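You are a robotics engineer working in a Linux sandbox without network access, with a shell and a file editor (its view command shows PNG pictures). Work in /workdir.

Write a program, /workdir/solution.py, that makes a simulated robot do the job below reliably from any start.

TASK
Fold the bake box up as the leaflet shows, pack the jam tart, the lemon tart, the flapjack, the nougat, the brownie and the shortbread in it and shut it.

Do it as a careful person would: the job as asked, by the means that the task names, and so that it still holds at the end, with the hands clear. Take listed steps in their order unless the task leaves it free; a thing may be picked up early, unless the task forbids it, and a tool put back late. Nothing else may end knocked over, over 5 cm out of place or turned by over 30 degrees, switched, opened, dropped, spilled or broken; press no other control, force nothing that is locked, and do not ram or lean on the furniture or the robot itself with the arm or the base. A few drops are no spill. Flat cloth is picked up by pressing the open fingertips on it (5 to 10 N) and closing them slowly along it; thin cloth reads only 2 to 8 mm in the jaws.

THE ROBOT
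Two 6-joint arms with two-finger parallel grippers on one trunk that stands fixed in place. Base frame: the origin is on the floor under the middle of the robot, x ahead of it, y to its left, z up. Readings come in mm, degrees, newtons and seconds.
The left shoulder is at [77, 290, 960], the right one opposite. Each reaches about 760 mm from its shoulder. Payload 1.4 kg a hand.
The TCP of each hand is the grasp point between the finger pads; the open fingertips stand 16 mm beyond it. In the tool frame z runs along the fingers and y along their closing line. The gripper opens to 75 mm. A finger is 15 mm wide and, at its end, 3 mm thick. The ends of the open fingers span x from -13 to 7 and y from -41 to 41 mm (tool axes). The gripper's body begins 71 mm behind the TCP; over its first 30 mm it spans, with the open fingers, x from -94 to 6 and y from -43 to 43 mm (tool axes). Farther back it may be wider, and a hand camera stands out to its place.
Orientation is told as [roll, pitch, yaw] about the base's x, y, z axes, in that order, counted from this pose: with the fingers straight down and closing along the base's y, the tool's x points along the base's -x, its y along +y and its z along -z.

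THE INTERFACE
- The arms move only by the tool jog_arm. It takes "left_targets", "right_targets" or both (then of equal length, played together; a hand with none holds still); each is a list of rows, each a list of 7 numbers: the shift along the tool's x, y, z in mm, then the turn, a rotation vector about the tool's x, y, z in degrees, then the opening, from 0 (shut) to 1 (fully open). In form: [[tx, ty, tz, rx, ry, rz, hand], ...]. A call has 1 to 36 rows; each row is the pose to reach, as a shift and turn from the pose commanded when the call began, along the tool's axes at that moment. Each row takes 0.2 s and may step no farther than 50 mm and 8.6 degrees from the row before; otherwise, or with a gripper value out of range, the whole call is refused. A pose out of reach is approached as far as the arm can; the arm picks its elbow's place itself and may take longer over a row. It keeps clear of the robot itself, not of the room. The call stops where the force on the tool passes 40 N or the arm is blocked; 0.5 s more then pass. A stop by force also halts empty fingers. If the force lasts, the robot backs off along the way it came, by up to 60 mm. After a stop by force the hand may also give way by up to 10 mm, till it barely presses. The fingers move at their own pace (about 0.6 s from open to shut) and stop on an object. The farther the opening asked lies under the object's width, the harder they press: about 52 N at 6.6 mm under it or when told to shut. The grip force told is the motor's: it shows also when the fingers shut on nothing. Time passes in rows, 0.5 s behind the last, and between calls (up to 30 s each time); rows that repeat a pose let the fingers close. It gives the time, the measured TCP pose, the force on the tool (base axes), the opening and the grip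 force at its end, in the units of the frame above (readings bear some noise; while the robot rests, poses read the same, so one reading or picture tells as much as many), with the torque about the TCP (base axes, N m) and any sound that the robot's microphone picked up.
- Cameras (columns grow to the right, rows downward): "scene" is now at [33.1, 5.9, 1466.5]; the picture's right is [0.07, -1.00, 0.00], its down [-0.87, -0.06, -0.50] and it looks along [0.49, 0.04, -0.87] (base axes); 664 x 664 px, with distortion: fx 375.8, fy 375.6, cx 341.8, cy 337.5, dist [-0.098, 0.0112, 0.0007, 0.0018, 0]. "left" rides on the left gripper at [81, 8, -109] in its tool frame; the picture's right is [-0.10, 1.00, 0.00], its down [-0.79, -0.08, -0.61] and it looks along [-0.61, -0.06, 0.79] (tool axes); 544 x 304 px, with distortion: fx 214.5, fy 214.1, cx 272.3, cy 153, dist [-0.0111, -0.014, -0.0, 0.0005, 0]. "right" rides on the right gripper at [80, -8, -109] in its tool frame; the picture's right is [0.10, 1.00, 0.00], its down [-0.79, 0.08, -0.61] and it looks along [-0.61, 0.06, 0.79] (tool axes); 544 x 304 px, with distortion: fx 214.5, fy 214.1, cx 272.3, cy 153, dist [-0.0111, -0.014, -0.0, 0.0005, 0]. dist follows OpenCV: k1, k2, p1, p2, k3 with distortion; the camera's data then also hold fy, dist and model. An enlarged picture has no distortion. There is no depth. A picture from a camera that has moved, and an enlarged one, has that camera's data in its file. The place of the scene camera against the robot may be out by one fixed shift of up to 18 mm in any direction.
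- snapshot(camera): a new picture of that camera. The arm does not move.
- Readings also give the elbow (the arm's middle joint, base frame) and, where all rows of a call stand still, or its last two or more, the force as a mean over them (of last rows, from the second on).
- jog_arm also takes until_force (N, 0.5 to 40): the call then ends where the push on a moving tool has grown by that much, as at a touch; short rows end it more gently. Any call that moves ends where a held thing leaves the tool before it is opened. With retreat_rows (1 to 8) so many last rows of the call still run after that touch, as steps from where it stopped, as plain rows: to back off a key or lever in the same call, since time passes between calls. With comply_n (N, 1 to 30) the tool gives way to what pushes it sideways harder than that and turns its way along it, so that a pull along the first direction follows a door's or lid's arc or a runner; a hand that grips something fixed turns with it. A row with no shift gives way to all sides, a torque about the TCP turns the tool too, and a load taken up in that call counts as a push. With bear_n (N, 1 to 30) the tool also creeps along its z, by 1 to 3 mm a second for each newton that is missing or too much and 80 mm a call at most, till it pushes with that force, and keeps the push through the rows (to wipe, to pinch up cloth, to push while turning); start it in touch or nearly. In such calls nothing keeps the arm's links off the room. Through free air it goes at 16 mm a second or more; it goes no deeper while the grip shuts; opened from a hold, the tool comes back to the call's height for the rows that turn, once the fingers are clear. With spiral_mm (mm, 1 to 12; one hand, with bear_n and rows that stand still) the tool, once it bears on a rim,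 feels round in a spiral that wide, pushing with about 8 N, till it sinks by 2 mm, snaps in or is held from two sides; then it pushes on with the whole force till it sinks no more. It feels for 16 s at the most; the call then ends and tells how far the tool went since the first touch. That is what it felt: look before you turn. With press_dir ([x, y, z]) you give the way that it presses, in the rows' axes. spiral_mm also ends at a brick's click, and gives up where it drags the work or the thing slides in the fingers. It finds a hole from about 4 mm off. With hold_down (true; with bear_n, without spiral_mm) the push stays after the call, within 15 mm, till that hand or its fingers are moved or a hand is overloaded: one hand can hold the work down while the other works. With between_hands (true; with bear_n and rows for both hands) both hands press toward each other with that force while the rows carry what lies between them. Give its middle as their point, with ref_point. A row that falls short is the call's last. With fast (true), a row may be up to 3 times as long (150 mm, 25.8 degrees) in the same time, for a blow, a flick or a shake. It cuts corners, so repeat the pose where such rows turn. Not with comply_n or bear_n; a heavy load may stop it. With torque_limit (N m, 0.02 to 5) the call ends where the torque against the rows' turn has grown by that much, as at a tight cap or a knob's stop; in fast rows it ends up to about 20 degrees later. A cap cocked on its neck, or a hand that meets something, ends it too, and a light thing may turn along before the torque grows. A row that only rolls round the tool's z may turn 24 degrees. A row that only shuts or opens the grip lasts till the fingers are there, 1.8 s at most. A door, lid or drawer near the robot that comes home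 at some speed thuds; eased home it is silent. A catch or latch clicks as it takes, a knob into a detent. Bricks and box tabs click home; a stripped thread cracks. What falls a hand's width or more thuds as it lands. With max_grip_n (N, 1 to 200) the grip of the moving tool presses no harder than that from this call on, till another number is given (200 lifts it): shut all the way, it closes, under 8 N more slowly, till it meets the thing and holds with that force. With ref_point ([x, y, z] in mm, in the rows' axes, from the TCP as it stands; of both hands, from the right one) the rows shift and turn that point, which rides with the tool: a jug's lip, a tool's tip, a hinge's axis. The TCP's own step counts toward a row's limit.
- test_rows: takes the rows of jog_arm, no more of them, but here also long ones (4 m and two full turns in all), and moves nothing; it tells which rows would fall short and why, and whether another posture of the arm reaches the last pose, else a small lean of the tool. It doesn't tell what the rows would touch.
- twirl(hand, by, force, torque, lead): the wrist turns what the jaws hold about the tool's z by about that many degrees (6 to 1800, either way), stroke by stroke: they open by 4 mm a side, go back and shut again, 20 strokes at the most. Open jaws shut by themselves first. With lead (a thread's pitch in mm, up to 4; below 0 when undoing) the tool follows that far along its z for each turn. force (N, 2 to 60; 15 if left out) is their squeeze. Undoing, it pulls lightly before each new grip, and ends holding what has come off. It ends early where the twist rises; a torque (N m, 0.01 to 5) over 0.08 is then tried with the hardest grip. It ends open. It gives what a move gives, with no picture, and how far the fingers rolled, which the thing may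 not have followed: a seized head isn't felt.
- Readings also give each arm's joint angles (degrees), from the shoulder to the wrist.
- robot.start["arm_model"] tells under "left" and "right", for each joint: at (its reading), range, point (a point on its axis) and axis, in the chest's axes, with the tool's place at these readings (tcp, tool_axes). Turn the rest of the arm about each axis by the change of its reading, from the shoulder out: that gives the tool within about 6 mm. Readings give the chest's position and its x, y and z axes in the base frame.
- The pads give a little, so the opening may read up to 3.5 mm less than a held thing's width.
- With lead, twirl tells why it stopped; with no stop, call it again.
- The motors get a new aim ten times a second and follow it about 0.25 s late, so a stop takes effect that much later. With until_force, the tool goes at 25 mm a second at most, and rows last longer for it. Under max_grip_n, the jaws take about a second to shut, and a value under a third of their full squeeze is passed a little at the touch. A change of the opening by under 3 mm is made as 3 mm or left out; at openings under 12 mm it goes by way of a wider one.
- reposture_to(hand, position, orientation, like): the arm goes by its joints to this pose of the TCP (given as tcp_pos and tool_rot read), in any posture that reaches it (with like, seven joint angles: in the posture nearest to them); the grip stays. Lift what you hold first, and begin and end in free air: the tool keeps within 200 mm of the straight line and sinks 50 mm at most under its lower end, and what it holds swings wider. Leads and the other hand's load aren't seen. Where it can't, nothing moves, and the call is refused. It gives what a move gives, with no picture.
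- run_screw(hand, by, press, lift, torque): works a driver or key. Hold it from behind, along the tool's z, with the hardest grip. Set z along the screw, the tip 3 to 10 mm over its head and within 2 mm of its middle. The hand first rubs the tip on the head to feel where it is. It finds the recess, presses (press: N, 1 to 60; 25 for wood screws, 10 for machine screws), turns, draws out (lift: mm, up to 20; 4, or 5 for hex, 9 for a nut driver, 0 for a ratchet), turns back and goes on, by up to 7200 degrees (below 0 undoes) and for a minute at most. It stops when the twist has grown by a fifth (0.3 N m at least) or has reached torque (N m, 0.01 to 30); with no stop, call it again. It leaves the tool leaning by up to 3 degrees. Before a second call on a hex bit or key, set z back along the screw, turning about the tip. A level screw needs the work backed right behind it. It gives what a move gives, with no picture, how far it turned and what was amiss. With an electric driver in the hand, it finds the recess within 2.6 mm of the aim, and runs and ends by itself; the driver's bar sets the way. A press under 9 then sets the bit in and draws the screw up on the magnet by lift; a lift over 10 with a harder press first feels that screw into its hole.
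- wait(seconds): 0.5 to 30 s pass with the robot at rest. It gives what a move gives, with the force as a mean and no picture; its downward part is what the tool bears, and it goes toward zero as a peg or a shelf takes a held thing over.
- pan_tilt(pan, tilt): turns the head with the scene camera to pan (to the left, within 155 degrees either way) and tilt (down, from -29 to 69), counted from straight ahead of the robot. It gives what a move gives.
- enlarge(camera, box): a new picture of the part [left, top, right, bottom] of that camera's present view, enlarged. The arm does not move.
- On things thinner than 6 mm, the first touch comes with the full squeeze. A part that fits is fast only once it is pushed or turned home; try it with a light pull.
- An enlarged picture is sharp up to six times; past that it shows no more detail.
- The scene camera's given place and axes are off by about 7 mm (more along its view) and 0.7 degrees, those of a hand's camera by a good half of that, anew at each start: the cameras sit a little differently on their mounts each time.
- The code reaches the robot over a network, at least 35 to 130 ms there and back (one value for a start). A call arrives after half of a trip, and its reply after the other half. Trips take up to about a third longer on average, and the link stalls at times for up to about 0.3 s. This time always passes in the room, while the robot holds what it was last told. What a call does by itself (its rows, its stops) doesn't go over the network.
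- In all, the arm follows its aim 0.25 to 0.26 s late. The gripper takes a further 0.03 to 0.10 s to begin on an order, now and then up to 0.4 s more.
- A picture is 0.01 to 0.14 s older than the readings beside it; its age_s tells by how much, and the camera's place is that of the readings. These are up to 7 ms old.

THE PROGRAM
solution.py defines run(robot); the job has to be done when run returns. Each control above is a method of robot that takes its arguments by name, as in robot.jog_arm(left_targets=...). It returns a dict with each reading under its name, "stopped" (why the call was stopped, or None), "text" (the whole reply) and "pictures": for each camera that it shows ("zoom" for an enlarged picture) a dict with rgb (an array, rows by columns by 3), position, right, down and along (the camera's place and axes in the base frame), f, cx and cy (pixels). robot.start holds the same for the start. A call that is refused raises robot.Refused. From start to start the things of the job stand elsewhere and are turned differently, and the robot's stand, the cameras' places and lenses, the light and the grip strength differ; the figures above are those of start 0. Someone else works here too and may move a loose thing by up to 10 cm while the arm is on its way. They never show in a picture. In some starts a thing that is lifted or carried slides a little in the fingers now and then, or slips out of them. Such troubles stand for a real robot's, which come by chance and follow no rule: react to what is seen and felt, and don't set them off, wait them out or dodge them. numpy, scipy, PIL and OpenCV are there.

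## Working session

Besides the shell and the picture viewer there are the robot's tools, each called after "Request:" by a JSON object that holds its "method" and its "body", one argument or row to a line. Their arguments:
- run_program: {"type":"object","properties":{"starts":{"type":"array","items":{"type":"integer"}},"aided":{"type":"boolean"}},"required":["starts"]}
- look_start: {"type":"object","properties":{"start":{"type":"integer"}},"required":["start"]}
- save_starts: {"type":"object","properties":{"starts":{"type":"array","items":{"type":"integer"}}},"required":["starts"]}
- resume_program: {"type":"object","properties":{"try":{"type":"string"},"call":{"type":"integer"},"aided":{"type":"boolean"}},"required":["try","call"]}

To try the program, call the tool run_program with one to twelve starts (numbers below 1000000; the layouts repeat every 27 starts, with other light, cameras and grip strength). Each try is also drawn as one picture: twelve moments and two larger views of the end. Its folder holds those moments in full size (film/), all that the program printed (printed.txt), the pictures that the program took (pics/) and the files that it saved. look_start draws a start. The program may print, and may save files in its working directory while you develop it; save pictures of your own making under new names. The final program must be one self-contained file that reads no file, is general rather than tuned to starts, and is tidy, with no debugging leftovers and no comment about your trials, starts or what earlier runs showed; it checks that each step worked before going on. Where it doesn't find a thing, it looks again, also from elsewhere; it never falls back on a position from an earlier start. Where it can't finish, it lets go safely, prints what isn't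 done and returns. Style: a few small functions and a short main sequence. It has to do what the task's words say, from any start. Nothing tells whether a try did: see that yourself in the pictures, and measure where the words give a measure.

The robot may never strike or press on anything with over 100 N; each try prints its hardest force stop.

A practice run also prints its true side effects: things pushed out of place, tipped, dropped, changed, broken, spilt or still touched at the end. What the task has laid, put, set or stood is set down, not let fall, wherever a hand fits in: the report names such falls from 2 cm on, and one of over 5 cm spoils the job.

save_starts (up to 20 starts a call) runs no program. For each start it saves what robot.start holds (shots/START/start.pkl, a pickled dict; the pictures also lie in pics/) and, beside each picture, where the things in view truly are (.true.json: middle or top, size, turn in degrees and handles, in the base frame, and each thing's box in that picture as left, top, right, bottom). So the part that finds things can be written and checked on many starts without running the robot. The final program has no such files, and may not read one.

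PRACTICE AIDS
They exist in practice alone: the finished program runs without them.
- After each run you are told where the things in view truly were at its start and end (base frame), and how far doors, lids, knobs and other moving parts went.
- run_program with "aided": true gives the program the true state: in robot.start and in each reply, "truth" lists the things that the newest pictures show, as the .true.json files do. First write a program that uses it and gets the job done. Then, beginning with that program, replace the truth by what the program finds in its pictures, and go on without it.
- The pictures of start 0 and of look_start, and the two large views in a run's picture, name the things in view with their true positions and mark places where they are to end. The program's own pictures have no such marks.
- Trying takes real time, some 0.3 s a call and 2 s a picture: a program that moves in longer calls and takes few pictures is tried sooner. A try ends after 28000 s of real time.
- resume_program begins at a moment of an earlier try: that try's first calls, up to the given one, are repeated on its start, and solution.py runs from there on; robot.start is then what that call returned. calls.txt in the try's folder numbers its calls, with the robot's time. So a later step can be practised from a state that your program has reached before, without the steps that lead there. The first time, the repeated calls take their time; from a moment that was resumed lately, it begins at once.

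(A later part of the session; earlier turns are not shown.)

Request:
{"method": "run_program", "body": {
  "starts": [164,165,171,175,176,179,181,183,184,185,186,188],
  "aided": true
}}

```text
start 164: the program ran to its end; ended at 1768 s after 803 calls; force stops 0; side effects: bake nougat broken; picture: runs/081_start164/film.png
truly, at the start (base frame, mm): bake box middle [393.0, 192.0, 741.0], turned 7.0 degrees; jam tart middle [399.0, -97.0, 752.0], turned -138.0 degrees; bake box inside top [392.0, 194.0, 743.0], turned 7.0 degrees; lemon tart middle [339.0, -143.0, 752.0], turned -150.0 degrees; flapjack middle [444.0, -157.0, 753.0], turned -139.0 degrees; nougat middle [384.0, -203.0, 754.0], turned -146.0 degrees; brownie middle [489.0, -217.0, 754.0], turned -135.0 degrees; shortbread middle [429.0, -263.0, 752.0], turned -148.0 degrees; bake box left front ear middle [291.0, 77.0, 741.0], turned to -0.0 degrees (shut 90.0, open 0.0); baking tray middle [414.0, -180.0, 744.0], turned -143.0 degrees; bake box left side middle [278.0, 178.0, 741.0], turned to 0.0 degrees (shut 90.0, open 0.0); bake box front wall middle [405.0, 92.0, 741.0], turned to -0.0 degrees (shut 90.0, open 0.0); bake box wall top middle [408.0, 66.0, 741.0], turned to -0.0 degrees (shut 90.0, open 0.0); bake box inner wall middle [411.0, 40.0, 741.0], turned to 0.0 degrees (shut 90.0, open 0.0); bake box left back ear middle [267.0, 277.0, 741.0], turned to 0.0 degrees (shut 90.0, open 0.0); bake box back wall middle [381.0, 292.0, 741.0], turned to -0.0 degrees (shut 90.0, open 0.0)
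truly, at the end (base frame, mm): bake box middle [375.0, 100.0, 741.0], turned 0.0 degrees; bake box inside top [375.0, 102.0, 743.0], turned 0.0 degrees; lemon tart middle [424.0, 131.0, 751.0], turned -104.0 degrees; flapjack middle [324.0, 73.0, 752.0], turned 89.0 degrees; nougat middle [378.0, 136.0, 753.0], turned -1.0 degrees; brownie middle [428.0, 75.0, 753.0], turned -179.0 degrees; shortbread middle [378.0, 78.0, 751.0], turned 0.0 degrees; bake box back wall middle [375.0, 178.0, 765.0], turned to 87.5 degrees (shut 90.0, open 0.0); baking tray middle [414.0, -180.0, 744.0], turned -143.0 degrees
truly, parts that move: bake box left front ear turns from 90 (shut) to 0 (open) degrees: -0 at the start, -61.7 to 150.9 on the way, 89.6 at the end; bake box left side turns from 90 (shut) to 0 (open) degrees: 0 at the start, 0 to 158.7 on the way, 91.6 at the end; bake box front wall turns from 90 (shut) to 0 (open) degrees: -0 at the start, -0.1 to 90.6 on the way, 89.5 at the end; bake box wall top turns from 90 (shut) to 0 (open) degrees: -0 at the start, -0.1 to 101.6 on the way, 79.9 at the end; bake box inner wall turns from 90 (shut) to 0 (open) degrees: 0 at the start, -2.1 to 106.3 on the way, 99.1 at the end; bake box left back ear turns from 90 (shut) to 0 (open) degrees: 0 at the start, -62 to 149.9 on the way, 89.5 at the end; bake box back wall turns from 90 (shut) to 0 (open) degrees: -0 at the start, -6.5 to 90.6 on the way, 87.5 at the end; bake box left lid wing turns from 90 (shut) to 0 (open) degrees: 0 at the start, 0 to 153.7 on the way, 90 at the end

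start 165: the program ran to its end; ended at 1591 s after 725 calls; force stops 0; side effects: bake jam tart was dropped, not set down; jam tart was let fall 6 cm into its place; picture: runs/081_start165/film.png
truly, at the start (base frame, mm): bake box middle [417.0, 239.0, 741.0], turned -98.0 degrees; jam tart middle [296.0, -145.0, 752.0], turned -26.0 degrees; bake box inside top [418.0, 239.0, 743.0], turned -98.0 degrees; lemon tart middle [361.0, -185.0, 752.0], turned -38.0 degrees; flapjack middle [335.0, -81.0, 753.0], turned -27.0 degrees; nougat middle [400.0, -121.0, 754.0], turned -34.0 degrees; brownie middle [374.0, -17.0, 754.0], turned -23.0 degrees; shortbread middle [439.0, -57.0, 752.0], turned -36.0 degrees; bake box right front ear middle [299.0, 139.0, 741.0], turned to -0.0 degrees (shut 90.0, open 0.0); bake box right side middle [401.0, 125.0, 741.0], turned to 0.0 degrees (shut 90.0, open 0.0); bake box front wall middle [317.0, 253.0, 741.0], turned to -0.0 degrees (shut 90.0, open 0.0); bake box wall top middle [291.0, 257.0, 741.0], turned to -0.0 degrees (shut 90.0, open 0.0); bake box inner wall middle [264.0, 260.0, 741.0], turned to 0.0 degrees (shut 90.0, open 0.0); bake box right back ear middle [499.0, 112.0, 741.0], turned to 0.0 degrees (shut 90.0, open 0.0); baking tray middle [367.0, -101.0, 744.0], turned -31.0 degrees; bake box back wall middle [516.0, 226.0, 741.0], turned to -0.0 degrees (shut 90.0, open 0.0)
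truly, at the end (base frame, mm): bake box middle [387.0, 181.0, 741.0], turned -14.0 degrees; jam tart middle [376.0, 150.0, 752.0], turned 16.0 degrees; bake box inside top [387.0, 182.0, 743.0], turned -14.0 degrees; lemon tart middle [361.0, -185.0, 752.0], turned -38.0 degrees; flapjack middle [335.0, -81.0, 753.0], turned -27.0 degrees; nougat middle [400.0, -121.0, 754.0], turned -34.0 degrees; brownie middle [376.0, -14.0, 754.0], turned -25.0 degrees; shortbread middle [439.0, -57.0, 752.0], turned -36.0 degrees; bake box left lid wing middle [347.0, 376.0, 807.0], turned to 91.5 degrees (shut 90.0, open 0.0); bake box lid flap middle [449.0, 425.0, 840.0], turned to 57.3 degrees (shut 90.0, open 0.0); bake box lid middle [432.0, 360.0, 789.0], turned to 5.3 degrees (shut 90.0, open 0.0); bake box left back ear middle [342.0, 267.0, 764.0], turned to 92.1 degrees (shut 90.0, open 0.0); bake box back wall middle [411.0, 277.0, 750.0], turned to 20.7 degrees (shut 90.0, open 0.0); bake box right lid wing middle [515.0, 334.0, 807.0], turned to 92.1 degrees (shut 90.0, open 0.0); bake box left side middle [299.0, 203.0, 765.0], turned to 91.4 degrees (shut 90.0, open 0.0); bake box right back ear middle [470.0, 240.0, 765.0], turned to 80.6 degrees (shut 90.0, open 0.0)
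truly, parts that move: bake box right front ear turns from 90 (shut) to 0 (open) degrees: -0 at the start, -37.9 to 132.6 on the way, 89.6 at the end; bake box right side turns from 90 (shut) to 0 (open) degrees: 0 at the start, 0 to 151.2 on the way, 88.9 at the end; bake box front wall turns from 90 (shut) to 0 (open) degrees: -0 at the start, -0.3 to 90.6 on the way, 89.5 at the end; bake box wall top turns from 90 (shut) to 0 (open) degrees: -0 at the start, -0 to 92.7 on the way, 80.3 at the end; bake box inner wall turns from 90 (shut) to 0 (open) degrees: 0 at the start, -0.1 to 105.7 on the way, 98.7 at the end; bake box right back ear turns from 90 (shut) to 0 (open) degrees: 0 at the start, -38.4 to 142 on the way, 80.6 at the end; bake box back wall turns from 90 (shut) to 0 (open) degrees: -0 at the start, -0.8 to 21.5 on the way, 20.7 at the end; bake box left front ear turns from 90 (shut) to 0 (open) degrees: -0 at the start, -74.7 to 148.3 on the way, 89.6 at the end
Not done from this step on: pack jam tart (the jam tart is not to be seen)

start 171: the program ran to its end; ended at 1925 s after 880 calls; force stops 0; side effects: none; picture: runs/081_start171/film.png
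truly, at the start (base frame, mm): bake box middle [374.0, 188.0, 741.0], turned -71.0 degrees; jam tart middle [424.0, -38.0, 752.0], turned -85.0 degrees; bake box inside top [376.0, 189.0, 743.0], turned -71.0 degrees; lemon tart middle [424.0, -114.0, 752.0], turned -97.0 degrees; flapjack middle [499.0, -38.0, 753.0], turned -86.0 degrees; nougat middle [499.0, -114.0, 754.0], turned -93.0 degrees; brownie middle [574.0, -37.0, 754.0], turned -82.0 degrees; shortbread middle [574.0, -113.0, 752.0], turned -95.0 degrees; bake box front wall middle [279.0, 156.0, 741.0], turned to -0.0 degrees (shut 90.0, open 0.0); bake box wall top middle [254.0, 148.0, 741.0], turned to -0.0 degrees (shut 90.0, open 0.0); bake box right front ear middle [314.0, 46.0, 741.0], turned to -0.0 degrees (shut 90.0, open 0.0); bake box inner wall middle [228.0, 139.0, 741.0], turned to -0.0 degrees (shut 90.0, open 0.0); bake box right side middle [411.0, 79.0, 741.0], turned to 0.0 degrees (shut 90.0, open 0.0); bake box left front ear middle [240.0, 264.0, 741.0], turned to -0.0 degrees (shut 90.0, open 0.0); bake box left side middle [337.0, 297.0, 741.0], turned to 0.0 degrees (shut 90.0, open 0.0); bake box back wall middle [469.0, 220.0, 741.0], turned to -0.0 degrees (shut 90.0, open 0.0)
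truly, at the end (base frame, mm): bake box middle [361.0, 124.0, 741.0], turned -11.0 degrees; jam tart middle [319.0, 164.0, 751.0], turned -84.0 degrees; bake box inside top [361.0, 125.0, 743.0], turned -11.0 degrees; lemon tart middle [420.0, 145.0, 751.0], turned -93.0 degrees; flapjack middle [309.0, 110.0, 752.0], turned -102.0 degrees; nougat middle [367.0, 156.0, 753.0], turned -11.0 degrees; brownie middle [409.0, 89.0, 753.0], turned -100.0 degrees; shortbread middle [358.0, 104.0, 751.0], turned -11.0 degrees; bake box left back ear middle [311.0, 208.0, 765.0], turned to 89.5 degrees (shut 90.0, open 0.0); bake box back wall middle [376.0, 199.0, 765.0], turned to 88.7 degrees (shut 90.0, open 0.0); bake box left lid wing middle [276.0, 144.0, 767.0], turned to 89.4 degrees (shut 90.0, open 0.0); bake box left side middle [271.0, 141.0, 765.0], turned to 89.5 degrees (shut 90.0, open 0.0)
truly, parts that move: bake box front wall turns from 90 (shut) to 0 (open) degrees: -0 at the start, -0.1 to 90.6 on the way, 89.5 at the end; bake box wall top turns from 90 (shut) to 0 (open) degrees: -0 at the start, -0.1 to 98.3 on the way, 79.9 at the end; bake box right front ear turns from 90 (shut) to 0 (open) degrees: -0 at the start, -76.3 to 148.2 on the way, 89.6 at the end; bake box inner wall turns from 90 (shut) to 0 (open) degrees: -0 at the start, -3.3 to 105.5 on the way, 99.1 at the end; bake box right side turns from 90 (shut) to 0 (open) degrees: 0 at the start, 0 to 162.4 on the way, 89.8 at the end; bake box left front ear turns from 90 (shut) to 0 (open) degrees: -0 at the start, -27.9 to 156 on the way, 89.6 at the end; bake box left side turns from 90 (shut) to 0 (open) degrees: 0 at the start, 0 to 146.6 on the way, 89.5 at the end; bake box back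 wall turns from 90 (shut) to 0 (open) degrees: -0 at the start, -3 to 90.6 on the way, 88.7 at the end

start 175: the program ran to its end; ended at 2420 s after 1085 calls; force stops 1, the hardest at 44 N; side effects: bake jam tart broken; picture: runs/081_start175/film.png
truly, at the start (base frame, mm): bake box middle [485.0, 149.0, 741.0], turned -37.0 degrees; jam tart middle [536.0, -289.0, 752.0], turned 41.0 degrees; bake box inside top [486.0, 151.0, 743.0], turned -37.0 degrees; lemon tart middle [597.0, -244.0, 752.0], turned 29.0 degrees; flapjack middle [491.0, -229.0, 753.0], turned 40.0 degrees; nougat middle [553.0, -183.0, 754.0], turned 33.0 degrees; brownie middle [447.0, -168.0, 754.0], turned 44.0 degrees; shortbread middle [508.0, -123.0, 752.0], turned 31.0 degrees; bake box left front ear middle [331.0, 137.0, 741.0], turned to -0.0 degrees (shut 90.0, open 0.0); bake box inner wall middle [392.0, 27.0, 741.0], turned to 0.0 degrees (shut 90.0, open 0.0); bake box wall top middle [408.0, 48.0, 741.0], turned to -0.0 degrees (shut 90.0, open 0.0); bake box front wall middle [424.0, 69.0, 741.0], turned to -0.0 degrees (shut 90.0, open 0.0); bake box left side middle [393.0, 219.0, 741.0], turned to 0.0 degrees (shut 90.0, open 0.0); bake box right front ear middle [514.0, -2.0, 741.0], turned to -0.0 degrees (shut 90.0, open 0.0); bake box right side middle [576.0, 80.0, 741.0], turned to 0.0 degrees (shut 90.0, open 0.0); bake box left back ear middle [454.0, 298.0, 741.0], turned to 0.0 degrees (shut 90.0, open 0.0)
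truly, at the end (base frame, mm): bake box middle [389.0, 8.0, 741.0], turned 4.0 degrees; jam tart middle [333.0, 42.0, 751.0], turned 60.0 degrees; bake box inside top [389.0, 10.0, 743.0], turned 4.0 degrees; lemon tart middle [439.0, 51.0, 751.0], turned 48.0 degrees; flapjack middle [335.0, -9.0, 752.0], turned -87.0 degrees; nougat middle [387.0, 49.0, 753.0], turned -177.0 degrees; brownie middle [444.0, -2.0, 753.0], turned 4.0 degrees; shortbread middle [392.0, -5.0, 751.0], turned -176.0 degrees; bake box lid flap middle [379.0, 175.0, 886.0], turned to 91.5 degrees (shut 90.0, open 0.0); bake box left lid wing middle [293.0, 141.0, 824.0], turned to 88.7 degrees (shut 90.0, open 0.0); bake box lid middle [379.0, 162.0, 814.0], turned to 55.2 degrees (shut 90.0, open 0.0); bake box wall top middle [394.0, -65.0, 789.0], turned to 79.8 degrees (shut 90.0, open 0.0); bake box left front ear middle [331.0, -69.0, 766.0], turned to 89.6 degrees (shut 90.0, open 0.0); baking tray middle [522.0, -206.0, 744.0], turned 36.0 degrees; bake box front wall middle [394.0, -68.0, 765.0], turned to 89.5 degrees (shut 90.0, open 0.0); bake box inner wall middle [394.0, -61.0, 767.0], turned to 99.2 degrees (shut 90.0, open 0.0)
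truly, parts that move: bake box left front ear turns from 90 (shut) to 0 (open) degrees: -0 at the start, -27.9 to 125.3 on the way, 89.6 at the end; bake box inner wall turns from 90 (shut) to 0 (open) degrees: 0 at the start, -7.8 to 104.6 on the way, 99.2 at the end; bake box wall top turns from 90 (shut) to 0 (open) degrees: -0 at the start, -0 to 97.5 on the way, 79.8 at the end; bake box front wall turns from 90 (shut) to 0 (open) degrees: -0 at the start, -0 to 90.5 on the way, 89.5 at the end; bake box left side turns from 90 (shut) to 0 (open) degrees: 0 at the start, 0 to 146.5 on the way, 88.7 at the end; bake box right front ear turns from 90 (shut) to 0 (open) degrees: -0 at the start, -40 to 137.6 on the way, 89.6 at the end; bake box right side turns from 90 (shut) to 0 (open) degrees: 0 at the start, 0 to 152 on the way, 89.8 at the end; bake box left back ear turns from 90 (shut) to 0 (open) degrees: 0 at the start, -27.9 to 146.8 on the way, 85.2 at the end
Not done from this step on: shut (the lid does not stay folded)

start 176: the program ran to its end; ended at 2005 s after 876 calls; force stops 0; side effects: bake flapjack broken; picture: runs/081_start176/film.png
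truly, at the start (base frame, mm): bake box middle [415.0, 113.0, 741.0], turned -61.0 degrees; jam tart middle [591.0, -198.0, 752.0], turned 150.0 degrees; bake box inside top [416.0, 114.0, 743.0], turned -61.0 degrees; lemon tart middle [529.0, -154.0, 752.0], turned 138.0 degrees; flapjack middle [548.0, -260.0, 753.0], turned 149.0 degrees; nougat middle [485.0, -216.0, 754.0], turned 142.0 degrees; brownie middle [504.0, -321.0, 754.0], turned 153.0 degrees; shortbread middle [442.0, -277.0, 752.0], turned 140.0 degrees; bake box inner wall middle [281.0, 39.0, 741.0], turned to 0.0 degrees (shut 90.0, open 0.0); bake box wall top middle [304.0, 52.0, 741.0], turned to -0.0 degrees (shut 90.0, open 0.0); bake box front wall middle [327.0, 65.0, 741.0], turned to -0.0 degrees (shut 90.0, open 0.0); bake box left front ear middle [270.0, 164.0, 741.0], turned to -0.0 degrees (shut 90.0, open 0.0); bake box right front ear middle [381.0, -37.0, 741.0], turned to -0.0 degrees (shut 90.0, open 0.0); bake box left side middle [359.0, 214.0, 741.0], turned to 0.0 degrees (shut 90.0, open 0.0); bake box right side middle [471.0, 13.0, 741.0], turned to 0.0 degrees (shut 90.0, open 0.0); bake box back wall middle [503.0, 162.0, 741.0], turned to -0.0 degrees (shut 90.0, open 0.0)
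truly, at the end (base frame, mm): bake box middle [387.0, 133.0, 741.0], turned 4.0 degrees; bake box inside top [386.0, 135.0, 743.0], turned 4.0 degrees; lemon tart middle [441.0, 167.0, 751.0], turned -95.0 degrees; flapjack middle [332.0, 105.0, 752.0], turned -87.0 degrees; nougat middle [386.0, 167.0, 753.0], turned -176.0 degrees; brownie middle [442.0, 111.0, 753.0], turned 96.0 degrees; shortbread middle [391.0, 110.0, 751.0], turned -176.0 degrees; bake box left back ear middle [317.0, 202.0, 765.0], turned to 89.4 degrees (shut 90.0, open 0.0); bake box back wall middle [382.0, 210.0, 765.0], turned to 88.1 degrees (shut 90.0, open 0.0); baking tray middle [517.0, -238.0, 744.0], turned 145.0 degrees; bake box right back ear middle [447.0, 210.0, 765.0], turned to 89.4 degrees (shut 90.0, open 0.0); bake box left lid wing middle [300.0, 132.0, 767.0], turned to 92.8 degrees (shut 90.0, open 0.0); bake box lid middle [386.0, 139.0, 785.0], turned to 94.5 degrees (shut 90.0, open 0.0); bake box left side middle [295.0, 127.0, 765.0], turned to 89.6 degrees (shut 90.0, open 0.0)
truly, parts that move: bake box inner wall turns from 90 (shut) to 0 (open) degrees: 0 at the start, 0 to 109.5 on the way, 99.1 at the end; bake box wall top turns from 90 (shut) to 0 (open) degrees: -0 at the start, -0 to 98.2 on the way, 79.9 at the end; bake box front wall turns from 90 (shut) to 0 (open) degrees: -0 at the start, -0 to 90.5 on the way, 89.5 at the end; bake box left front ear turns from 90 (shut) to 0 (open) degrees: -0 at the start, -33.1 to 148.7 on the way, 89.6 at the end; bake box right front ear turns from 90 (shut) to 0 (open) degrees: -0 at the start, -75.9 to 152.8 on the way, 89.6 at the end; bake box left side turns from 90 (shut) to 0 (open) degrees: 0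 at the start, 0 to 149.9 on the way, 89.6 at the end; bake box right side turns from 90 (shut) to 0 (open) degrees: 0 at the start, 0 to 162.3 on the way, 89.7 at the end; bake box back wall turns from 90 (shut) to 0 (open) degrees: -0 at the start, -1.7 to 90.6 on the way, 88.1 at the end

start 179: the program ran to its end; ended at 1697 s after 755 calls; force stops 0; side effects: none; picture: runs/081_start179/film.png
truly, at the start (base frame, mm): bake box middle [397.0, 229.0, 741.0], turned -106.0 degrees; jam tart middle [292.0, -103.0, 752.0], turned -76.0 degrees; bake box inside top [399.0, 228.0, 743.0], turned -106.0 degrees; lemon tart middle [304.0, -178.0, 752.0], turned -88.0 degrees; flapjack middle [366.0, -92.0, 753.0], turned -77.0 degrees; nougat middle [378.0, -167.0, 754.0], turned -84.0 degrees; brownie middle [441.0, -80.0, 754.0], turned -73.0 degrees; shortbread middle [452.0, -156.0, 752.0], turned -86.0 degrees; baking tray middle [372.0, -129.0, 744.0], turned -81.0 degrees; bake box right front ear middle [267.0, 147.0, 741.0], turned to -0.0 degrees (shut 90.0, open 0.0); bake box right side middle [365.0, 118.0, 741.0], turned to 0.0 degrees (shut 90.0, open 0.0); bake box front wall middle [301.0, 257.0, 741.0], turned to -0.0 degrees (shut 90.0, open 0.0); bake box wall top middle [275.0, 264.0, 741.0], turned to -0.0 degrees (shut 90.0, open 0.0); bake box inner wall middle [250.0, 272.0, 741.0], turned to 0.0 degrees (shut 90.0, open 0.0); bake box right back ear middle [461.0, 90.0, 741.0], turned to 0.0 degrees (shut 90.0, open 0.0); bake box back wall middle [493.0, 201.0, 741.0], turned to -0.0 degrees (shut 90.0, open 0.0)
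truly, at the end (base frame, mm): bake box middle [411.0, 74.0, 741.0], turned -3.0 degrees; jam tart middle [362.0, 106.0, 751.0], turned 159.0 degrees; bake box inside top [411.0, 76.0, 743.0], turned -3.0 degrees; lemon tart middle [471.0, 103.0, 751.0], turned 163.0 degrees; flapjack middle [362.0, 51.0, 752.0], turned -94.0 degrees; nougat middle [412.0, 107.0, 753.0], turned -4.0 degrees; brownie middle [463.0, 47.0, 753.0], turned -93.0 degrees; shortbread middle [412.0, 53.0, 751.0], turned -4.0 degrees; baking tray middle [372.0, -129.0, 744.0], turned -81.0 degrees; bake box left back ear middle [350.0, 151.0, 765.0], turned to 89.4 degrees (shut 90.0, open 0.0)
truly, parts that move: bake box right front ear turns from 90 (shut) to 0 (open) degrees: -0 at the start, -29.3 to 142.6 on the way, 89.6 at the end; bake box right side turns from 90 (shut) to 0 (open) degrees: 0 at the start, 0 to 147.1 on the way, 89.3 at the end; bake box front wall turns from 90 (shut) to 0 (open) degrees: -0 at the start, -0.1 to 90.5 on the way, 89.5 at the end; bake box wall top turns from 90 (shut) to 0 (open) degrees: -0 at the start, -0.1 to 97.9 on the way, 79.9 at the end; bake box inner wall turns from 90 (shut) to 0 (open) degrees: 0 at the start, -3.5 to 102.4 on the way, 99.3 at the end; bake box right back ear turns from 90 (shut) to 0 (open) degrees: 0 at the start, -29.3 to 148 on the way, 89.4 at the end; bake box back wall turns from 90 (shut) to 0 (open) degrees: -0 at the start, -4.6 to 90.5 on the way, 87.5 at the end; bake box left front ear turns from 90 (shut) to 0 (open) degrees: -0 at the start, -60.3 to 157.1 on the way, 89.6 at the end

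start 181: the program ran to its end; ended at 1957 s after 889 calls; force stops 0; side effects: bake jam tart broken; picture: runs/081_start181/film.png
truly, at the start (base frame, mm): bake box middle [422.0, 251.0, 741.0], turned -122.0 degrees; jam tart middle [398.0, -165.0, 752.0], turned 29.0 degrees; bake box inside top [424.0, 250.0, 743.0], turned -122.0 degrees; lemon tart middle [468.0, -134.0, 752.0], turned 17.0 degrees; flapjack middle [368.0, -96.0, 753.0], turned 28.0 degrees; nougat middle [437.0, -66.0, 754.0], turned 21.0 degrees; brownie middle [337.0, -28.0, 754.0], turned 32.0 degrees; shortbread middle [407.0, 3.0, 752.0], turned 19.0 degrees; bake box right front ear middle [275.0, 208.0, 741.0], turned to -0.0 degrees (shut 90.0, open 0.0); bake box right side middle [362.0, 153.0, 741.0], turned to 0.0 degrees (shut 90.0, open 0.0); bake box front wall middle [337.0, 304.0, 741.0], turned to -0.0 degrees (shut 90.0, open 0.0); bake box wall top middle [315.0, 318.0, 741.0], turned to -0.0 degrees (shut 90.0, open 0.0); bake box right back ear middle [446.0, 101.0, 741.0], turned to 0.0 degrees (shut 90.0, open 0.0); bake box inner wall middle [292.0, 332.0, 741.0], turned to 0.0 degrees (shut 90.0, open 0.0); bake box back wall middle [508.0, 198.0, 741.0], turned to -0.0 degrees (shut 90.0, open 0.0); bake box left front ear middle [396.0, 403.0, 741.0], turned to -0.0 degrees (shut 90.0, open 0.0)
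truly, at the end (base frame, mm): bake box middle [389.0, 167.0, 741.0], turned 12.0 degrees; bake box inside top [388.0, 169.0, 743.0], turned 12.0 degrees; lemon tart middle [431.0, 209.0, 751.0], turned -142.0 degrees; brownie middle [441.0, 152.0, 753.0], turned 102.0 degrees; shortbread middle [393.0, 143.0, 751.0], turned 102.0 degrees; bake box left back ear middle [310.0, 226.0, 765.0], turned to 89.5 degrees (shut 90.0, open 0.0); bake box back wall middle [373.0, 242.0, 765.0], turned to 89.6 degrees (shut 90.0, open 0.0); bake box right back ear middle [438.0, 252.0, 765.0], turned to 89.5 degrees (shut 90.0, open 0.0); bake box lid middle [387.0, 172.0, 785.0], turned to 93.0 degrees (shut 90.0, open 0.0); bake box left lid wing middle [303.0, 153.0, 767.0], turned to 89.8 degrees (shut 90.0, open 0.0); bake box left side middle [299.0, 149.0, 765.0], turned to 89.5 degrees (shut 90.0, open 0.0); baking tray middle [402.0, -81.0, 744.0], turned 24.0 degrees
truly, parts that move: bake box right front ear turns from 90 (shut) to 0 (open) degrees: -0 at the start, -32.6 to 135.9 on the way, 89.6 at the end; bake box right side turns from 90 (shut) to 0 (open) degrees: 0 at the start, 0 to 149.7 on the way, 89.1 at the end; bake box front wall turns from 90 (shut) to 0 (open) degrees: -0 at the start, -0.1 to 90.5 on the way, 89.5 at the end; bake box wall top turns from 90 (shut) to 0 (open) degrees: -0 at the start, -0 to 95.8 on the way, 79.9 at the end; bake box right back ear turns from 90 (shut) to 0 (open) degrees: 0 at the start, -33.2 to 150.1 on the way, 89.5 at the end; bake box inner wall turns from 90 (shut) to 0 (open) degrees: 0 at the start, 0 to 103.2 on the way, 99.1 at the end; bake box back wall turns from 90 (shut) to 0 (open) degrees: -0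 at the start, -0.9 to 90.5 on the way, 89.6 at the end; bake box left front ear turns from 90 (shut) to 0 (open) degrees: -0 at the start, -52.4 to 134.8 on the way, 89.6 at the end

start 183: the program ran to its end; ended at 1857 s after 824 calls; force stops 0; side effects: none; picture: runs/081_start183/film.png
truly, at the start (base frame, mm): bake box middle [297.0, 150.0, 741.0], turned -28.0 degrees; jam tart middle [323.0, -101.0, 752.0], turned 177.0 degrees; bake box inside top [298.0, 152.0, 743.0], turned -28.0 degrees; lemon tart middle [248.0, -91.0, 752.0], turned 165.0 degrees; flapjack middle [313.0, -176.0, 753.0], turned 176.0 degrees; nougat middle [238.0, -166.0, 754.0], turned 169.0 degrees; brownie middle [303.0, -250.0, 754.0], turned -180.0 degrees; shortbread middle [228.0, -240.0, 752.0], turned 167.0 degrees; bake box front wall middle [249.0, 62.0, 741.0], turned to -0.0 degrees (shut 90.0, open 0.0); bake box wall top middle [237.0, 38.0, 741.0], turned to -0.0 degrees (shut 90.0, open 0.0); bake box inner wall middle [224.0, 15.0, 741.0], turned to 0.0 degrees (shut 90.0, open 0.0); baking tray middle [275.0, -171.0, 744.0], turned 172.0 degrees; bake box right front ear middle [350.0, 6.0, 741.0], turned to -0.0 degrees (shut 90.0, open 0.0); bake box left front ear middle [147.0, 115.0, 741.0], turned to -0.0 degrees (shut 90.0, open 0.0); bake box right side middle [398.0, 96.0, 741.0], turned to 0.0 degrees (shut 90.0, open 0.0); bake box left side middle [195.0, 205.0, 741.0], turned to -0.0 degrees (shut 90.0, open 0.0)
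truly, at the end (base frame, mm): bake box middle [345.0, 120.0, 741.0], turned -19.0 degrees; bake box inside top [345.0, 122.0, 743.0], turned -19.0 degrees; lemon tart middle [403.0, 135.0, 751.0], turned -122.0 degrees; flapjack middle [289.0, 119.0, 752.0], turned 161.0 degrees; nougat middle [357.0, 159.0, 753.0], turned 161.0 degrees; brownie middle [386.0, 77.0, 753.0], turned 71.0 degrees; shortbread middle [339.0, 97.0, 751.0], turned 161.0 degrees; bake box left back ear middle [307.0, 211.0, 765.0], turned to 89.5 degrees (shut 90.0, open 0.0); baking tray middle [277.0, -165.0, 744.0], turned 172.0 degrees; bake box back wall middle [370.0, 193.0, 765.0], turned to 88.7 degrees (shut 90.0, open 0.0); bake box left lid wing middle [264.0, 152.0, 767.0], turned to 90.2 degrees (shut 90.0, open 0.0); bake box left side middle [258.0, 150.0, 765.0], turned to 89.7 degrees (shut 90.0, open 0.0); bake box lid middle [347.0, 126.0, 785.0], turned to 94.0 degrees (shut 90.0, open 0.0)
truly, parts that move: bake box front wall turns from 90 (shut) to 0 (open) degrees: -0 at the start, -0.1 to 90.5 on the way, 89.5 at the end; bake box wall top turns from 90 (shut) to 0 (open) degrees: -0 at the start, -0 to 97.4 on the way, 79.7 at the end; bake box inner wall turns from 90 (shut) to 0 (open) degrees: 0 at the start, -1.4 to 106.5 on the way, 99.3 at the end; bake box right front ear turns from 90 (shut) to 0 (open) degrees: -0 at the start, -16.6 to 146.1 on the way, 89.6 at the end; bake box left front ear turns from 90 (shut) to 0 (open) degrees: -0 at the start, -29.8 to 145 on the way, 89.6 at the end; bake box right side turns from 90 (shut) to 0 (open) degrees: 0 at the start, 0 to 143.7 on the way, 89.3 at the end; bake box left side turns from 90 (shut)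 to 0 (open) degrees: -0 at the start, -0 to 147.2 on the way, 89.7 at the end; bake box left lid wing turns from 90 (shut) to 0 (open) degrees: 0 at the start, 0 to 154 on the way, 90.2 at the end

start 184: the program ran to its end; ended at 1888 s after 880 calls; force stops 0; side effects: none; picture: runs/081_start184/film.png
truly, at the start (base frame, mm): bake box middle [335.0, 365.0, 741.0], turned -68.0 degrees; jam tart middle [380.0, -17.0, 752.0], turned -80.0 degrees; bake box inside top [337.0, 366.0, 743.0], turned -68.0 degrees; lemon tart middle [386.0, -93.0, 752.0], turned -92.0 degrees; flapjack middle [455.0, -11.0, 753.0], turned -81.0 degrees; nougat middle [461.0, -87.0, 754.0], turned -88.0 degrees; brownie middle [530.0, -5.0, 754.0], turned -77.0 degrees; shortbread middle [536.0, -81.0, 752.0], turned -90.0 degrees; bake box right front ear middle [282.0, 221.0, 741.0], turned to -0.0 degrees (shut 90.0, open 0.0); bake box right side middle [378.0, 258.0, 741.0], turned to 0.0 degrees (shut 90.0, open 0.0); bake box front wall middle [242.0, 329.0, 741.0], turned to -0.0 degrees (shut 90.0, open 0.0); bake box wall top middle [217.0, 319.0, 741.0], turned to -0.0 degrees (shut 90.0, open 0.0); bake box inner wall middle [192.0, 309.0, 741.0], turned to -0.0 degrees (shut 90.0, open 0.0); bake box right back ear middle [470.0, 295.0, 741.0], turned to 0.0 degrees (shut 90.0, open 0.0); bake box back wall middle [429.0, 402.0, 741.0], turned to -0.0 degrees (shut 90.0, open 0.0); bake box left front ear middle [198.0, 435.0, 741.0], turned to -0.0 degrees (shut 90.0, open 0.0)
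truly, at the end (base frame, mm): bake box middle [391.0, 154.0, 741.0], turned 9.0 degrees; jam tart middle [334.0, 177.0, 751.0], turned -58.0 degrees; bake box inside top [391.0, 156.0, 743.0], turned 9.0 degrees; lemon tart middle [439.0, 192.0, 751.0], turned -70.0 degrees; flapjack middle [347.0, 123.0, 752.0], turned -82.0 degrees; nougat middle [389.0, 194.0, 753.0], turned 8.0 degrees; brownie middle [448.0, 138.0, 753.0], turned 9.0 degrees; shortbread middle [398.0, 121.0, 751.0], turned 9.0 degrees; bake box back wall middle [379.0, 231.0, 765.0], turned to 87.5 degrees (shut 90.0, open 0.0); bake box right back ear middle [444.0, 236.0, 765.0], turned to 89.7 degrees (shut 90.0, open 0.0); bake box left lid wing middle [304.0, 146.0, 767.0], turned to 89.2 degrees (shut 90.0, open 0.0); bake box lid middle [390.0, 161.0, 785.0], turned to 95.1 degrees (shut 90.0, open 0.0); bake box left side middle [301.0, 140.0, 765.0], turned to 91.4 degrees (shut 90.0, open 0.0)
truly, parts that move: bake box right front ear turns from 90 (shut) to 0 (open) degrees: -0 at the start, -43.5 to 124.7 on the way, 89.6 at the end; bake box right side turns from 90 (shut) to 0 (open) degrees: 0 at the start, 0 to 152.9 on the way, 89.4 at the end; bake box front wall turns from 90 (shut) to 0 (open) degrees: -0 at the start, -0.4 to 90.6 on the way, 89.5 at the end; bake box wall top turns from 90 (shut) to 0 (open) degrees: -0 at the start, -0.1 to 96.6 on the way, 79.1 at the end; bake box inner wall turns from 90 (shut) to 0 (open) degrees: -0 at the start, -9.8 to 109.5 on the way, 99.9 at the end; bake box right back ear turns from 90 (shut) to 0 (open) degrees: 0 at the start, -43.9 to 155.6 on the way, 89.7 at the end; bake box back wall turns from 90 (shut) to 0 (open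) degrees: -0 at the start, -7.6 to 90.6 on the way, 87.5 at the end; bake box left front ear turns from 90 (shut) to 0 (open) degrees: -0 at the start, -77 to 150.8 on the way, 89.6 at the end

start 185: the program ran to its end; ended at 1754 s after 762 calls; force stops 0; side effects: none; picture: runs/081_start185/film.png
truly, at the start (base frame, mm): bake box middle [453.0, 111.0, 741.0], turned 4.0 degrees; jam tart middle [549.0, -159.0, 752.0], turned -133.0 degrees; bake box inside top [453.0, 113.0, 743.0], turned 4.0 degrees; lemon tart middle [493.0, -211.0, 752.0], turned -145.0 degrees; flapjack middle [599.0, -215.0, 753.0], turned -134.0 degrees; nougat middle [543.0, -266.0, 754.0], turned -141.0 degrees; brownie middle [650.0, -270.0, 754.0], turned -130.0 degrees; shortbread middle [594.0, -321.0, 752.0], turned -143.0 degrees; bake box left side middle [338.0, 102.0, 741.0], turned to 0.0 degrees (shut 90.0, open 0.0); bake box left front ear middle [346.0, 0.0, 741.0], turned to -0.0 degrees (shut 90.0, open 0.0); bake box left back ear middle [331.0, 202.0, 741.0], turned to 0.0 degrees (shut 90.0, open 0.0); bake box front wall middle [461.0, 11.0, 741.0], turned to -0.0 degrees (shut 90.0, open 0.0); bake box wall top middle [463.0, -16.0, 741.0], turned to -0.0 degrees (shut 90.0, open 0.0); bake box back wall middle [445.0, 211.0, 741.0], turned to -0.0 degrees (shut 90.0, open 0.0); bake box inner wall middle [465.0, -42.0, 741.0], turned to 0.0 degrees (shut 90.0, open 0.0); bake box left lid wing middle [333.0, 301.0, 741.0], turned to 0.0 degrees (shut 90.0, open 0.0)
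truly, at the end (base frame, mm): bake box middle [400.0, 52.0, 741.0], turned -12.0 degrees; jam tart middle [355.0, 92.0, 751.0], turned -128.0 degrees; bake box inside top [401.0, 54.0, 743.0], turned -12.0 degrees; lemon tart middle [462.0, 69.0, 751.0], turned -140.0 degrees; flapjack middle [600.0, -215.0, 753.0], turned -134.0 degrees; nougat middle [544.0, -266.0, 754.0], turned -141.0 degrees; brownie middle [651.0, -270.0, 754.0], turned -130.0 degrees; shortbread middle [594.0, -321.0, 752.0], turned -143.0 degrees; bake box lid flap middle [451.0, 298.0, 844.0], turned to 54.4 degrees (shut 90.0, open 0.0); bake box left lid wing middle [351.0, 245.0, 810.0], turned to 89.7 degrees (shut 90.0, open 0.0); bake box lid middle [437.0, 232.0, 792.0], turned to 3.9 degrees (shut 90.0, open 0.0); bake box right lid wing middle [521.0, 210.0, 810.0], turned to 92.9 degrees (shut 90.0, open 0.0); bake box left back ear middle [352.0, 138.0, 765.0], turned to 87.3 degrees (shut 90.0, open 0.0)
truly, parts that move: bake box left side turns from 90 (shut) to 0 (open) degrees: 0 at the start, 0 to 148.2 on the way, 90.2 at the end; bake box left front ear turns from 90 (shut) to 0 (open) degrees: -0 at the start, -34.4 to 125.9 on the way, 89.6 at the end; bake box left back ear turns from 90 (shut) to 0 (open) degrees: 0 at the start, -34.4 to 148.8 on the way, 87.3 at the end; bake box front wall turns from 90 (shut) to 0 (open) degrees: -0 at the start, -0.1 to 90.5 on the way, 89.5 at the end; bake box wall top turns from 90 (shut) to 0 (open) degrees: -0 at the start, -0.3 to 97.8 on the way, 78.8 at the end; bake box back wall turns from 90 (shut) to 0 (open) degrees: -0 at the start, -7.5 to 23.8 on the way, 23 at the end; bake box inner wall turns from 90 (shut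) to 0 (open) degrees: 0 at the start, -5.5 to 107 on the way, 100.2 at the end; bake box left lid wing turns from 90 (shut) to 0 (open) degrees: 0 at the start, 0 to 155 on the way, 89.7 at the end
Not done from this step on: pack flapjack (the box is not where it was)

start 186: the program ran to its end; ended at 1631 s after 748 calls; force stops 0; side effects: none; picture: runs/081_start186/film.png
truly, at the start (base frame, mm): bake box middle [287.0, 206.0, 741.0], turned -101.0 degrees; jam tart middle [341.0, -10.0, 752.0], turned -178.0 degrees; bake box inside top [288.0, 206.0, 743.0], turned -101.0 degrees; lemon tart middle [266.0, -5.0, 752.0], turned 170.0 degrees; flapjack middle [337.0, -85.0, 753.0], turned -179.0 degrees; nougat middle [261.0, -80.0, 754.0], turned 174.0 degrees; brownie middle [332.0, -160.0, 754.0], turned -175.0 degrees; shortbread middle [256.0, -155.0, 752.0], turned 172.0 degrees; baking tray middle [299.0, -83.0, 744.0], turned 177.0 degrees; bake box right side middle [265.0, 93.0, 741.0], turned to 0.0 degrees (shut 90.0, open 0.0); bake box right back ear middle [363.0, 75.0, 741.0], turned to 0.0 degrees (shut 90.0, open 0.0); bake box back wall middle [385.0, 187.0, 741.0], turned to -0.0 degrees (shut 90.0, open 0.0); bake box right front ear middle [164.0, 113.0, 741.0], turned to -0.0 degrees (shut 90.0, open 0.0); bake box front wall middle [188.0, 226.0, 741.0], turned to -0.0 degrees (shut 90.0, open 0.0); bake box right lid wing middle [461.0, 65.0, 741.0], turned to 0.0 degrees (shut 90.0, open 0.0); bake box lid middle [478.0, 169.0, 741.0], turned to -0.0 degrees (shut 90.0, open 0.0)
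truly, at the end (base frame, mm): bake box middle [384.0, 157.0, 741.0], turned -3.0 degrees; bake box inside top [384.0, 159.0, 743.0], turned -3.0 degrees; brownie middle [435.0, 128.0, 753.0], turned -94.0 degrees; shortbread middle [385.0, 138.0, 751.0], turned 177.0 degrees; bake box left back ear middle [323.0, 234.0, 765.0], turned to 89.5 degrees (shut 90.0, open 0.0); bake box back wall middle [389.0, 234.0, 765.0], turned to 88.6 degrees (shut 90.0, open 0.0); bake box left lid wing middle [298.0, 166.0, 767.0], turned to 91.3 degrees (shut 90.0, open 0.0); bake box left side middle [293.0, 162.0, 765.0], turned to 89.5 degrees (shut 90.0, open 0.0); bake box lid middle [385.0, 163.0, 785.0], turned to 94.0 degrees (shut 90.0, open 0.0); baking tray middle [301.0, -77.0, 744.0], turned 176.0 degrees
truly, parts that move: bake box right side turns from 90 (shut) to 0 (open) degrees: 0 at the start, 0 to 155.5 on the way, 90 at the end; bake box right back ear turns from 90 (shut) to 0 (open) degrees: 0 at the start, -52.5 to 147.9 on the way, 89.5 at the end; bake box back wall turns from 90 (shut) to 0 (open) degrees: -0 at the start, -5 to 90.5 on the way, 88.6 at the end; bake box right front ear turns from 90 (shut) to 0 (open) degrees: -0 at the start, -52.1 to 148.1 on the way, 89.6 at the end; bake box front wall turns from 90 (shut) to 0 (open) degrees: -0 at the start, -0.4 to 90.6 on the way, 89.5 at the end; bake box right lid wing turns from 90 (shut) to 0 (open) degrees: 0 at the start, 0 to 159.9 on the way, 93.9 at the end; bake box lid turns from 90 (shut) to 0 (open) degrees: -0 at the start, -0 to 94 on the way, 94 at the end; bake box left front ear turns from 90 (shut) to 0 (open) degrees: -0 at the start, -24.4 to 145.6 on the way, 89.6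 at the end

start 188: the program ran to its end; ended at 1915 s after 848 calls; force stops 0; side effects: none; picture: runs/081_start188/film.png
truly, at the start (base frame, mm): bake box middle [345.0, 235.0, 741.0], turned -15.0 degrees; jam tart middle [228.0, -167.0, 752.0], turned 0.0 degrees; bake box inside top [345.0, 236.0, 743.0], turned -15.0 degrees; lemon tart middle [304.0, -173.0, 752.0], turned -12.0 degrees; flapjack middle [235.0, -93.0, 753.0], turned -1.0 degrees; nougat middle [310.0, -99.0, 754.0], turned -8.0 degrees; brownie middle [241.0, -18.0, 754.0], turned 3.0 degrees; shortbread middle [316.0, -24.0, 752.0], turned -10.0 degrees; baking tray middle [272.0, -96.0, 744.0], turned -5.0 degrees; bake box wall top middle [312.0, 112.0, 741.0], turned to -0.0 degrees (shut 90.0, open 0.0); bake box front wall middle [319.0, 138.0, 741.0], turned to -0.0 degrees (shut 90.0, open 0.0); bake box inner wall middle [305.0, 86.0, 741.0], turned to 0.0 degrees (shut 90.0, open 0.0); bake box left front ear middle [207.0, 165.0, 741.0], turned to -0.0 degrees (shut 90.0, open 0.0); bake box right front ear middle [430.0, 106.0, 741.0], turned to -0.0 degrees (shut 90.0, open 0.0); bake box left side middle [234.0, 264.0, 741.0], turned to 0.0 degrees (shut 90.0, open 0.0); bake box right side middle [456.0, 205.0, 741.0], turned to 0.0 degrees (shut 90.0, open 0.0)
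truly, at the end (base frame, mm): bake box middle [374.0, 168.0, 741.0], turned 4.0 degrees; bake box inside top [374.0, 169.0, 743.0], turned 4.0 degrees; shortbread middle [376.0, 143.0, 751.0], turned -176.0 degrees; bake box left back ear middle [304.0, 236.0, 765.0], turned to 89.5 degrees (shut 90.0, open 0.0); bake box back wall middle [368.0, 244.0, 765.0], turned to 89.1 degrees (shut 90.0, open 0.0); bake box left lid wing middle [286.0, 165.0, 767.0], turned to 87.7 degrees (shut 90.0, open 0.0); bake box lid middle [374.0, 173.0, 785.0], turned to 93.5 degrees (shut 90.0, open 0.0); bake box left side middle [283.0, 161.0, 765.0], turned to 89.5 degrees (shut 90.0, open 0.0); baking tray middle [273.0, -95.0, 744.0], turned -5.0 degrees
truly, parts that move: bake box wall top turns from 90 (shut) to 0 (open) degrees: -0 at the start, -0 to 96.9 on the way, 80.5 at the end; bake box front wall turns from 90 (shut) to 0 (open) degrees: -0 at the start, -0.1 to 90.5 on the way, 89.5 at the end; bake box inner wall turns from 90 (shut) to 0 (open) degrees: 0 at the start, -1.9 to 108.3 on the way, 98.5 at the end; bake box left front ear turns from 90 (shut) to 0 (open) degrees: -0 at the start, -27.6 to 147.5 on the way, 89.6 at the end; bake box right front ear turns from 90 (shut) to 0 (open) degrees: -0 at the start, -28.9 to 134.1 on the way, 89.6 at the end; bake box left side turns from 90 (shut) to 0 (open) degrees: 0 at the start, 0 to 146 on the way, 89.5 at the end; bake box right side turns from 90 (shut) to 0 (open) degrees: 0 at the start, 0 to 148.7 on the way, 89.6 at the end; bake box left lid wing turns from 90 (shut) to 0 (open) degrees: 0 at the start, 0 to 147.9 on the way, 87.7 at the end
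```

```bash
cd /workdir; cat > sm.sh <<'E'
for d in runs/$(printf %03d $1)_*; do echo "${d##*start}: short $(grep -c 'STOP  can' $d/log.txt) $(grep END $d/log.txt | grep -o -E "'(LID|LF|BW|WT|[LR]LW|[LR]BE)': -?[0-9]+" | tr -d "':" | sort | tr '\n' ' ')"; grep -E "TROUBLE" $d/log.txt | cut -c1-150 | head -6; done
E
chmod +x sm.sh; ./sm.sh 81
```

```text
164: short 0 BW 88 LBE 90 LF 84 LID 95 LLW 90 RBE 89 RLW 92 WT 80 
165: short 15 BW 21 LBE 92 LF 57 LID 5 LLW 92 RBE 81 RLW 92 WT 80 
1558 #690 TROUBLE the left arm was stopped: stopped in row 14 (left hand): the held thing left the tool; the commanded pose is now the measured one | 
1567 #703 TROUBLE the jam tart is not to be seen |   
1575 #713 TROUBLE the jam tart is not to be seen |   
1584 #723 TROUBLE the jam tart is not to be seen |   
171: short 0 BW 89 LBE 90 LF 86 LID 94 LLW 89 RBE 93 RLW 91 WT 80 
1542 #662 TROUBLE the left arm was stopped: stopped in row 2 (left hand): the held thing left the tool; the commanded pose is now the measured one |  
175: short 0 BW 10 LBE 85 LF 92 LID 55 LLW 89 RBE 89 RLW 90 WT 80 
795 #329 TROUBLE the left front ear does not stay folded |   
966 #399 TROUBLE the left front ear does not stay folded |   
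2107 #920 TROUBLE the left arm was stopped: stopped in row 25 (left hand): the force on the tool passed its limit at 44 N (the readings are from after
2212 #976 TROUBLE the lid does not stay folded |   
2316 #1032 TROUBLE the lid does not stay folded |   
2413 #1083 TROUBLE the lid does not stay folded |   
176: short 0 BW 88 LBE 89 LF 85 LID 94 LLW 93 RBE 89 RLW 94 WT 80 
1636 #673 TROUBLE the right arm was stopped: stopped in row 10 (right hand): the held thing left the tool; the commanded pose is now the measured one 
1667 #696 TROUBLE the left arm was stopped: stopped in row 1 (left hand): the held thing left the tool; the commanded pose is now the measured one |  
179: short 0 BW 88 LBE 89 LF 84 LID 95 LLW 88 RBE 89 RLW 94 WT 80 
181: short 0 BW 90 LBE 90 LF 87 LID 93 LLW 90 RBE 90 RLW 91 WT 80 
1627 #708 TROUBLE the lemon tart is not where it was |   
183: short 0 BW 89 LBE 90 LF 86 LID 94 LLW 90 RBE 87 RLW 92 WT 80 
184: short 0 BW 88 LBE 90 LF 84 LID 95 LLW 89 RBE 90 RLW 93 WT 79 
1530 #673 TROUBLE the left arm was stopped: stopped in row 1 (left hand): the held thing left the tool; the commanded pose is now the measured one |  
1601 #720 TROUBLE the left arm was stopped: stopped in row 6 (left hand): the held thing left the tool; the commanded pose is now the measured one |  
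185: short 0 BW 23 LBE 87 LF 54 LID 4 LLW 90 RBE 90 RLW 93 WT 79 
1698 #729 TROUBLE the box is not where it was |   
1714 #739 TROUBLE the box is not where it was |   
1730 #749 TROUBLE the box is not where it was |   
1746 #759 TROUBLE the box is not where it was |   
186: short 0 BW 89 LBE 90 LF 86 LID 94 LLW 91 RBE 90 RLW 94 WT 80 
188: short 0 BW 89 LBE 90 LF 86 LID 94 LLW 88 RBE 90 RLW 92 WT 80 
1531 #647 TROUBLE the left arm was stopped: stopped in row 1 (left hand): the held thing left the tool; the commanded pose is now the measured one |  
```

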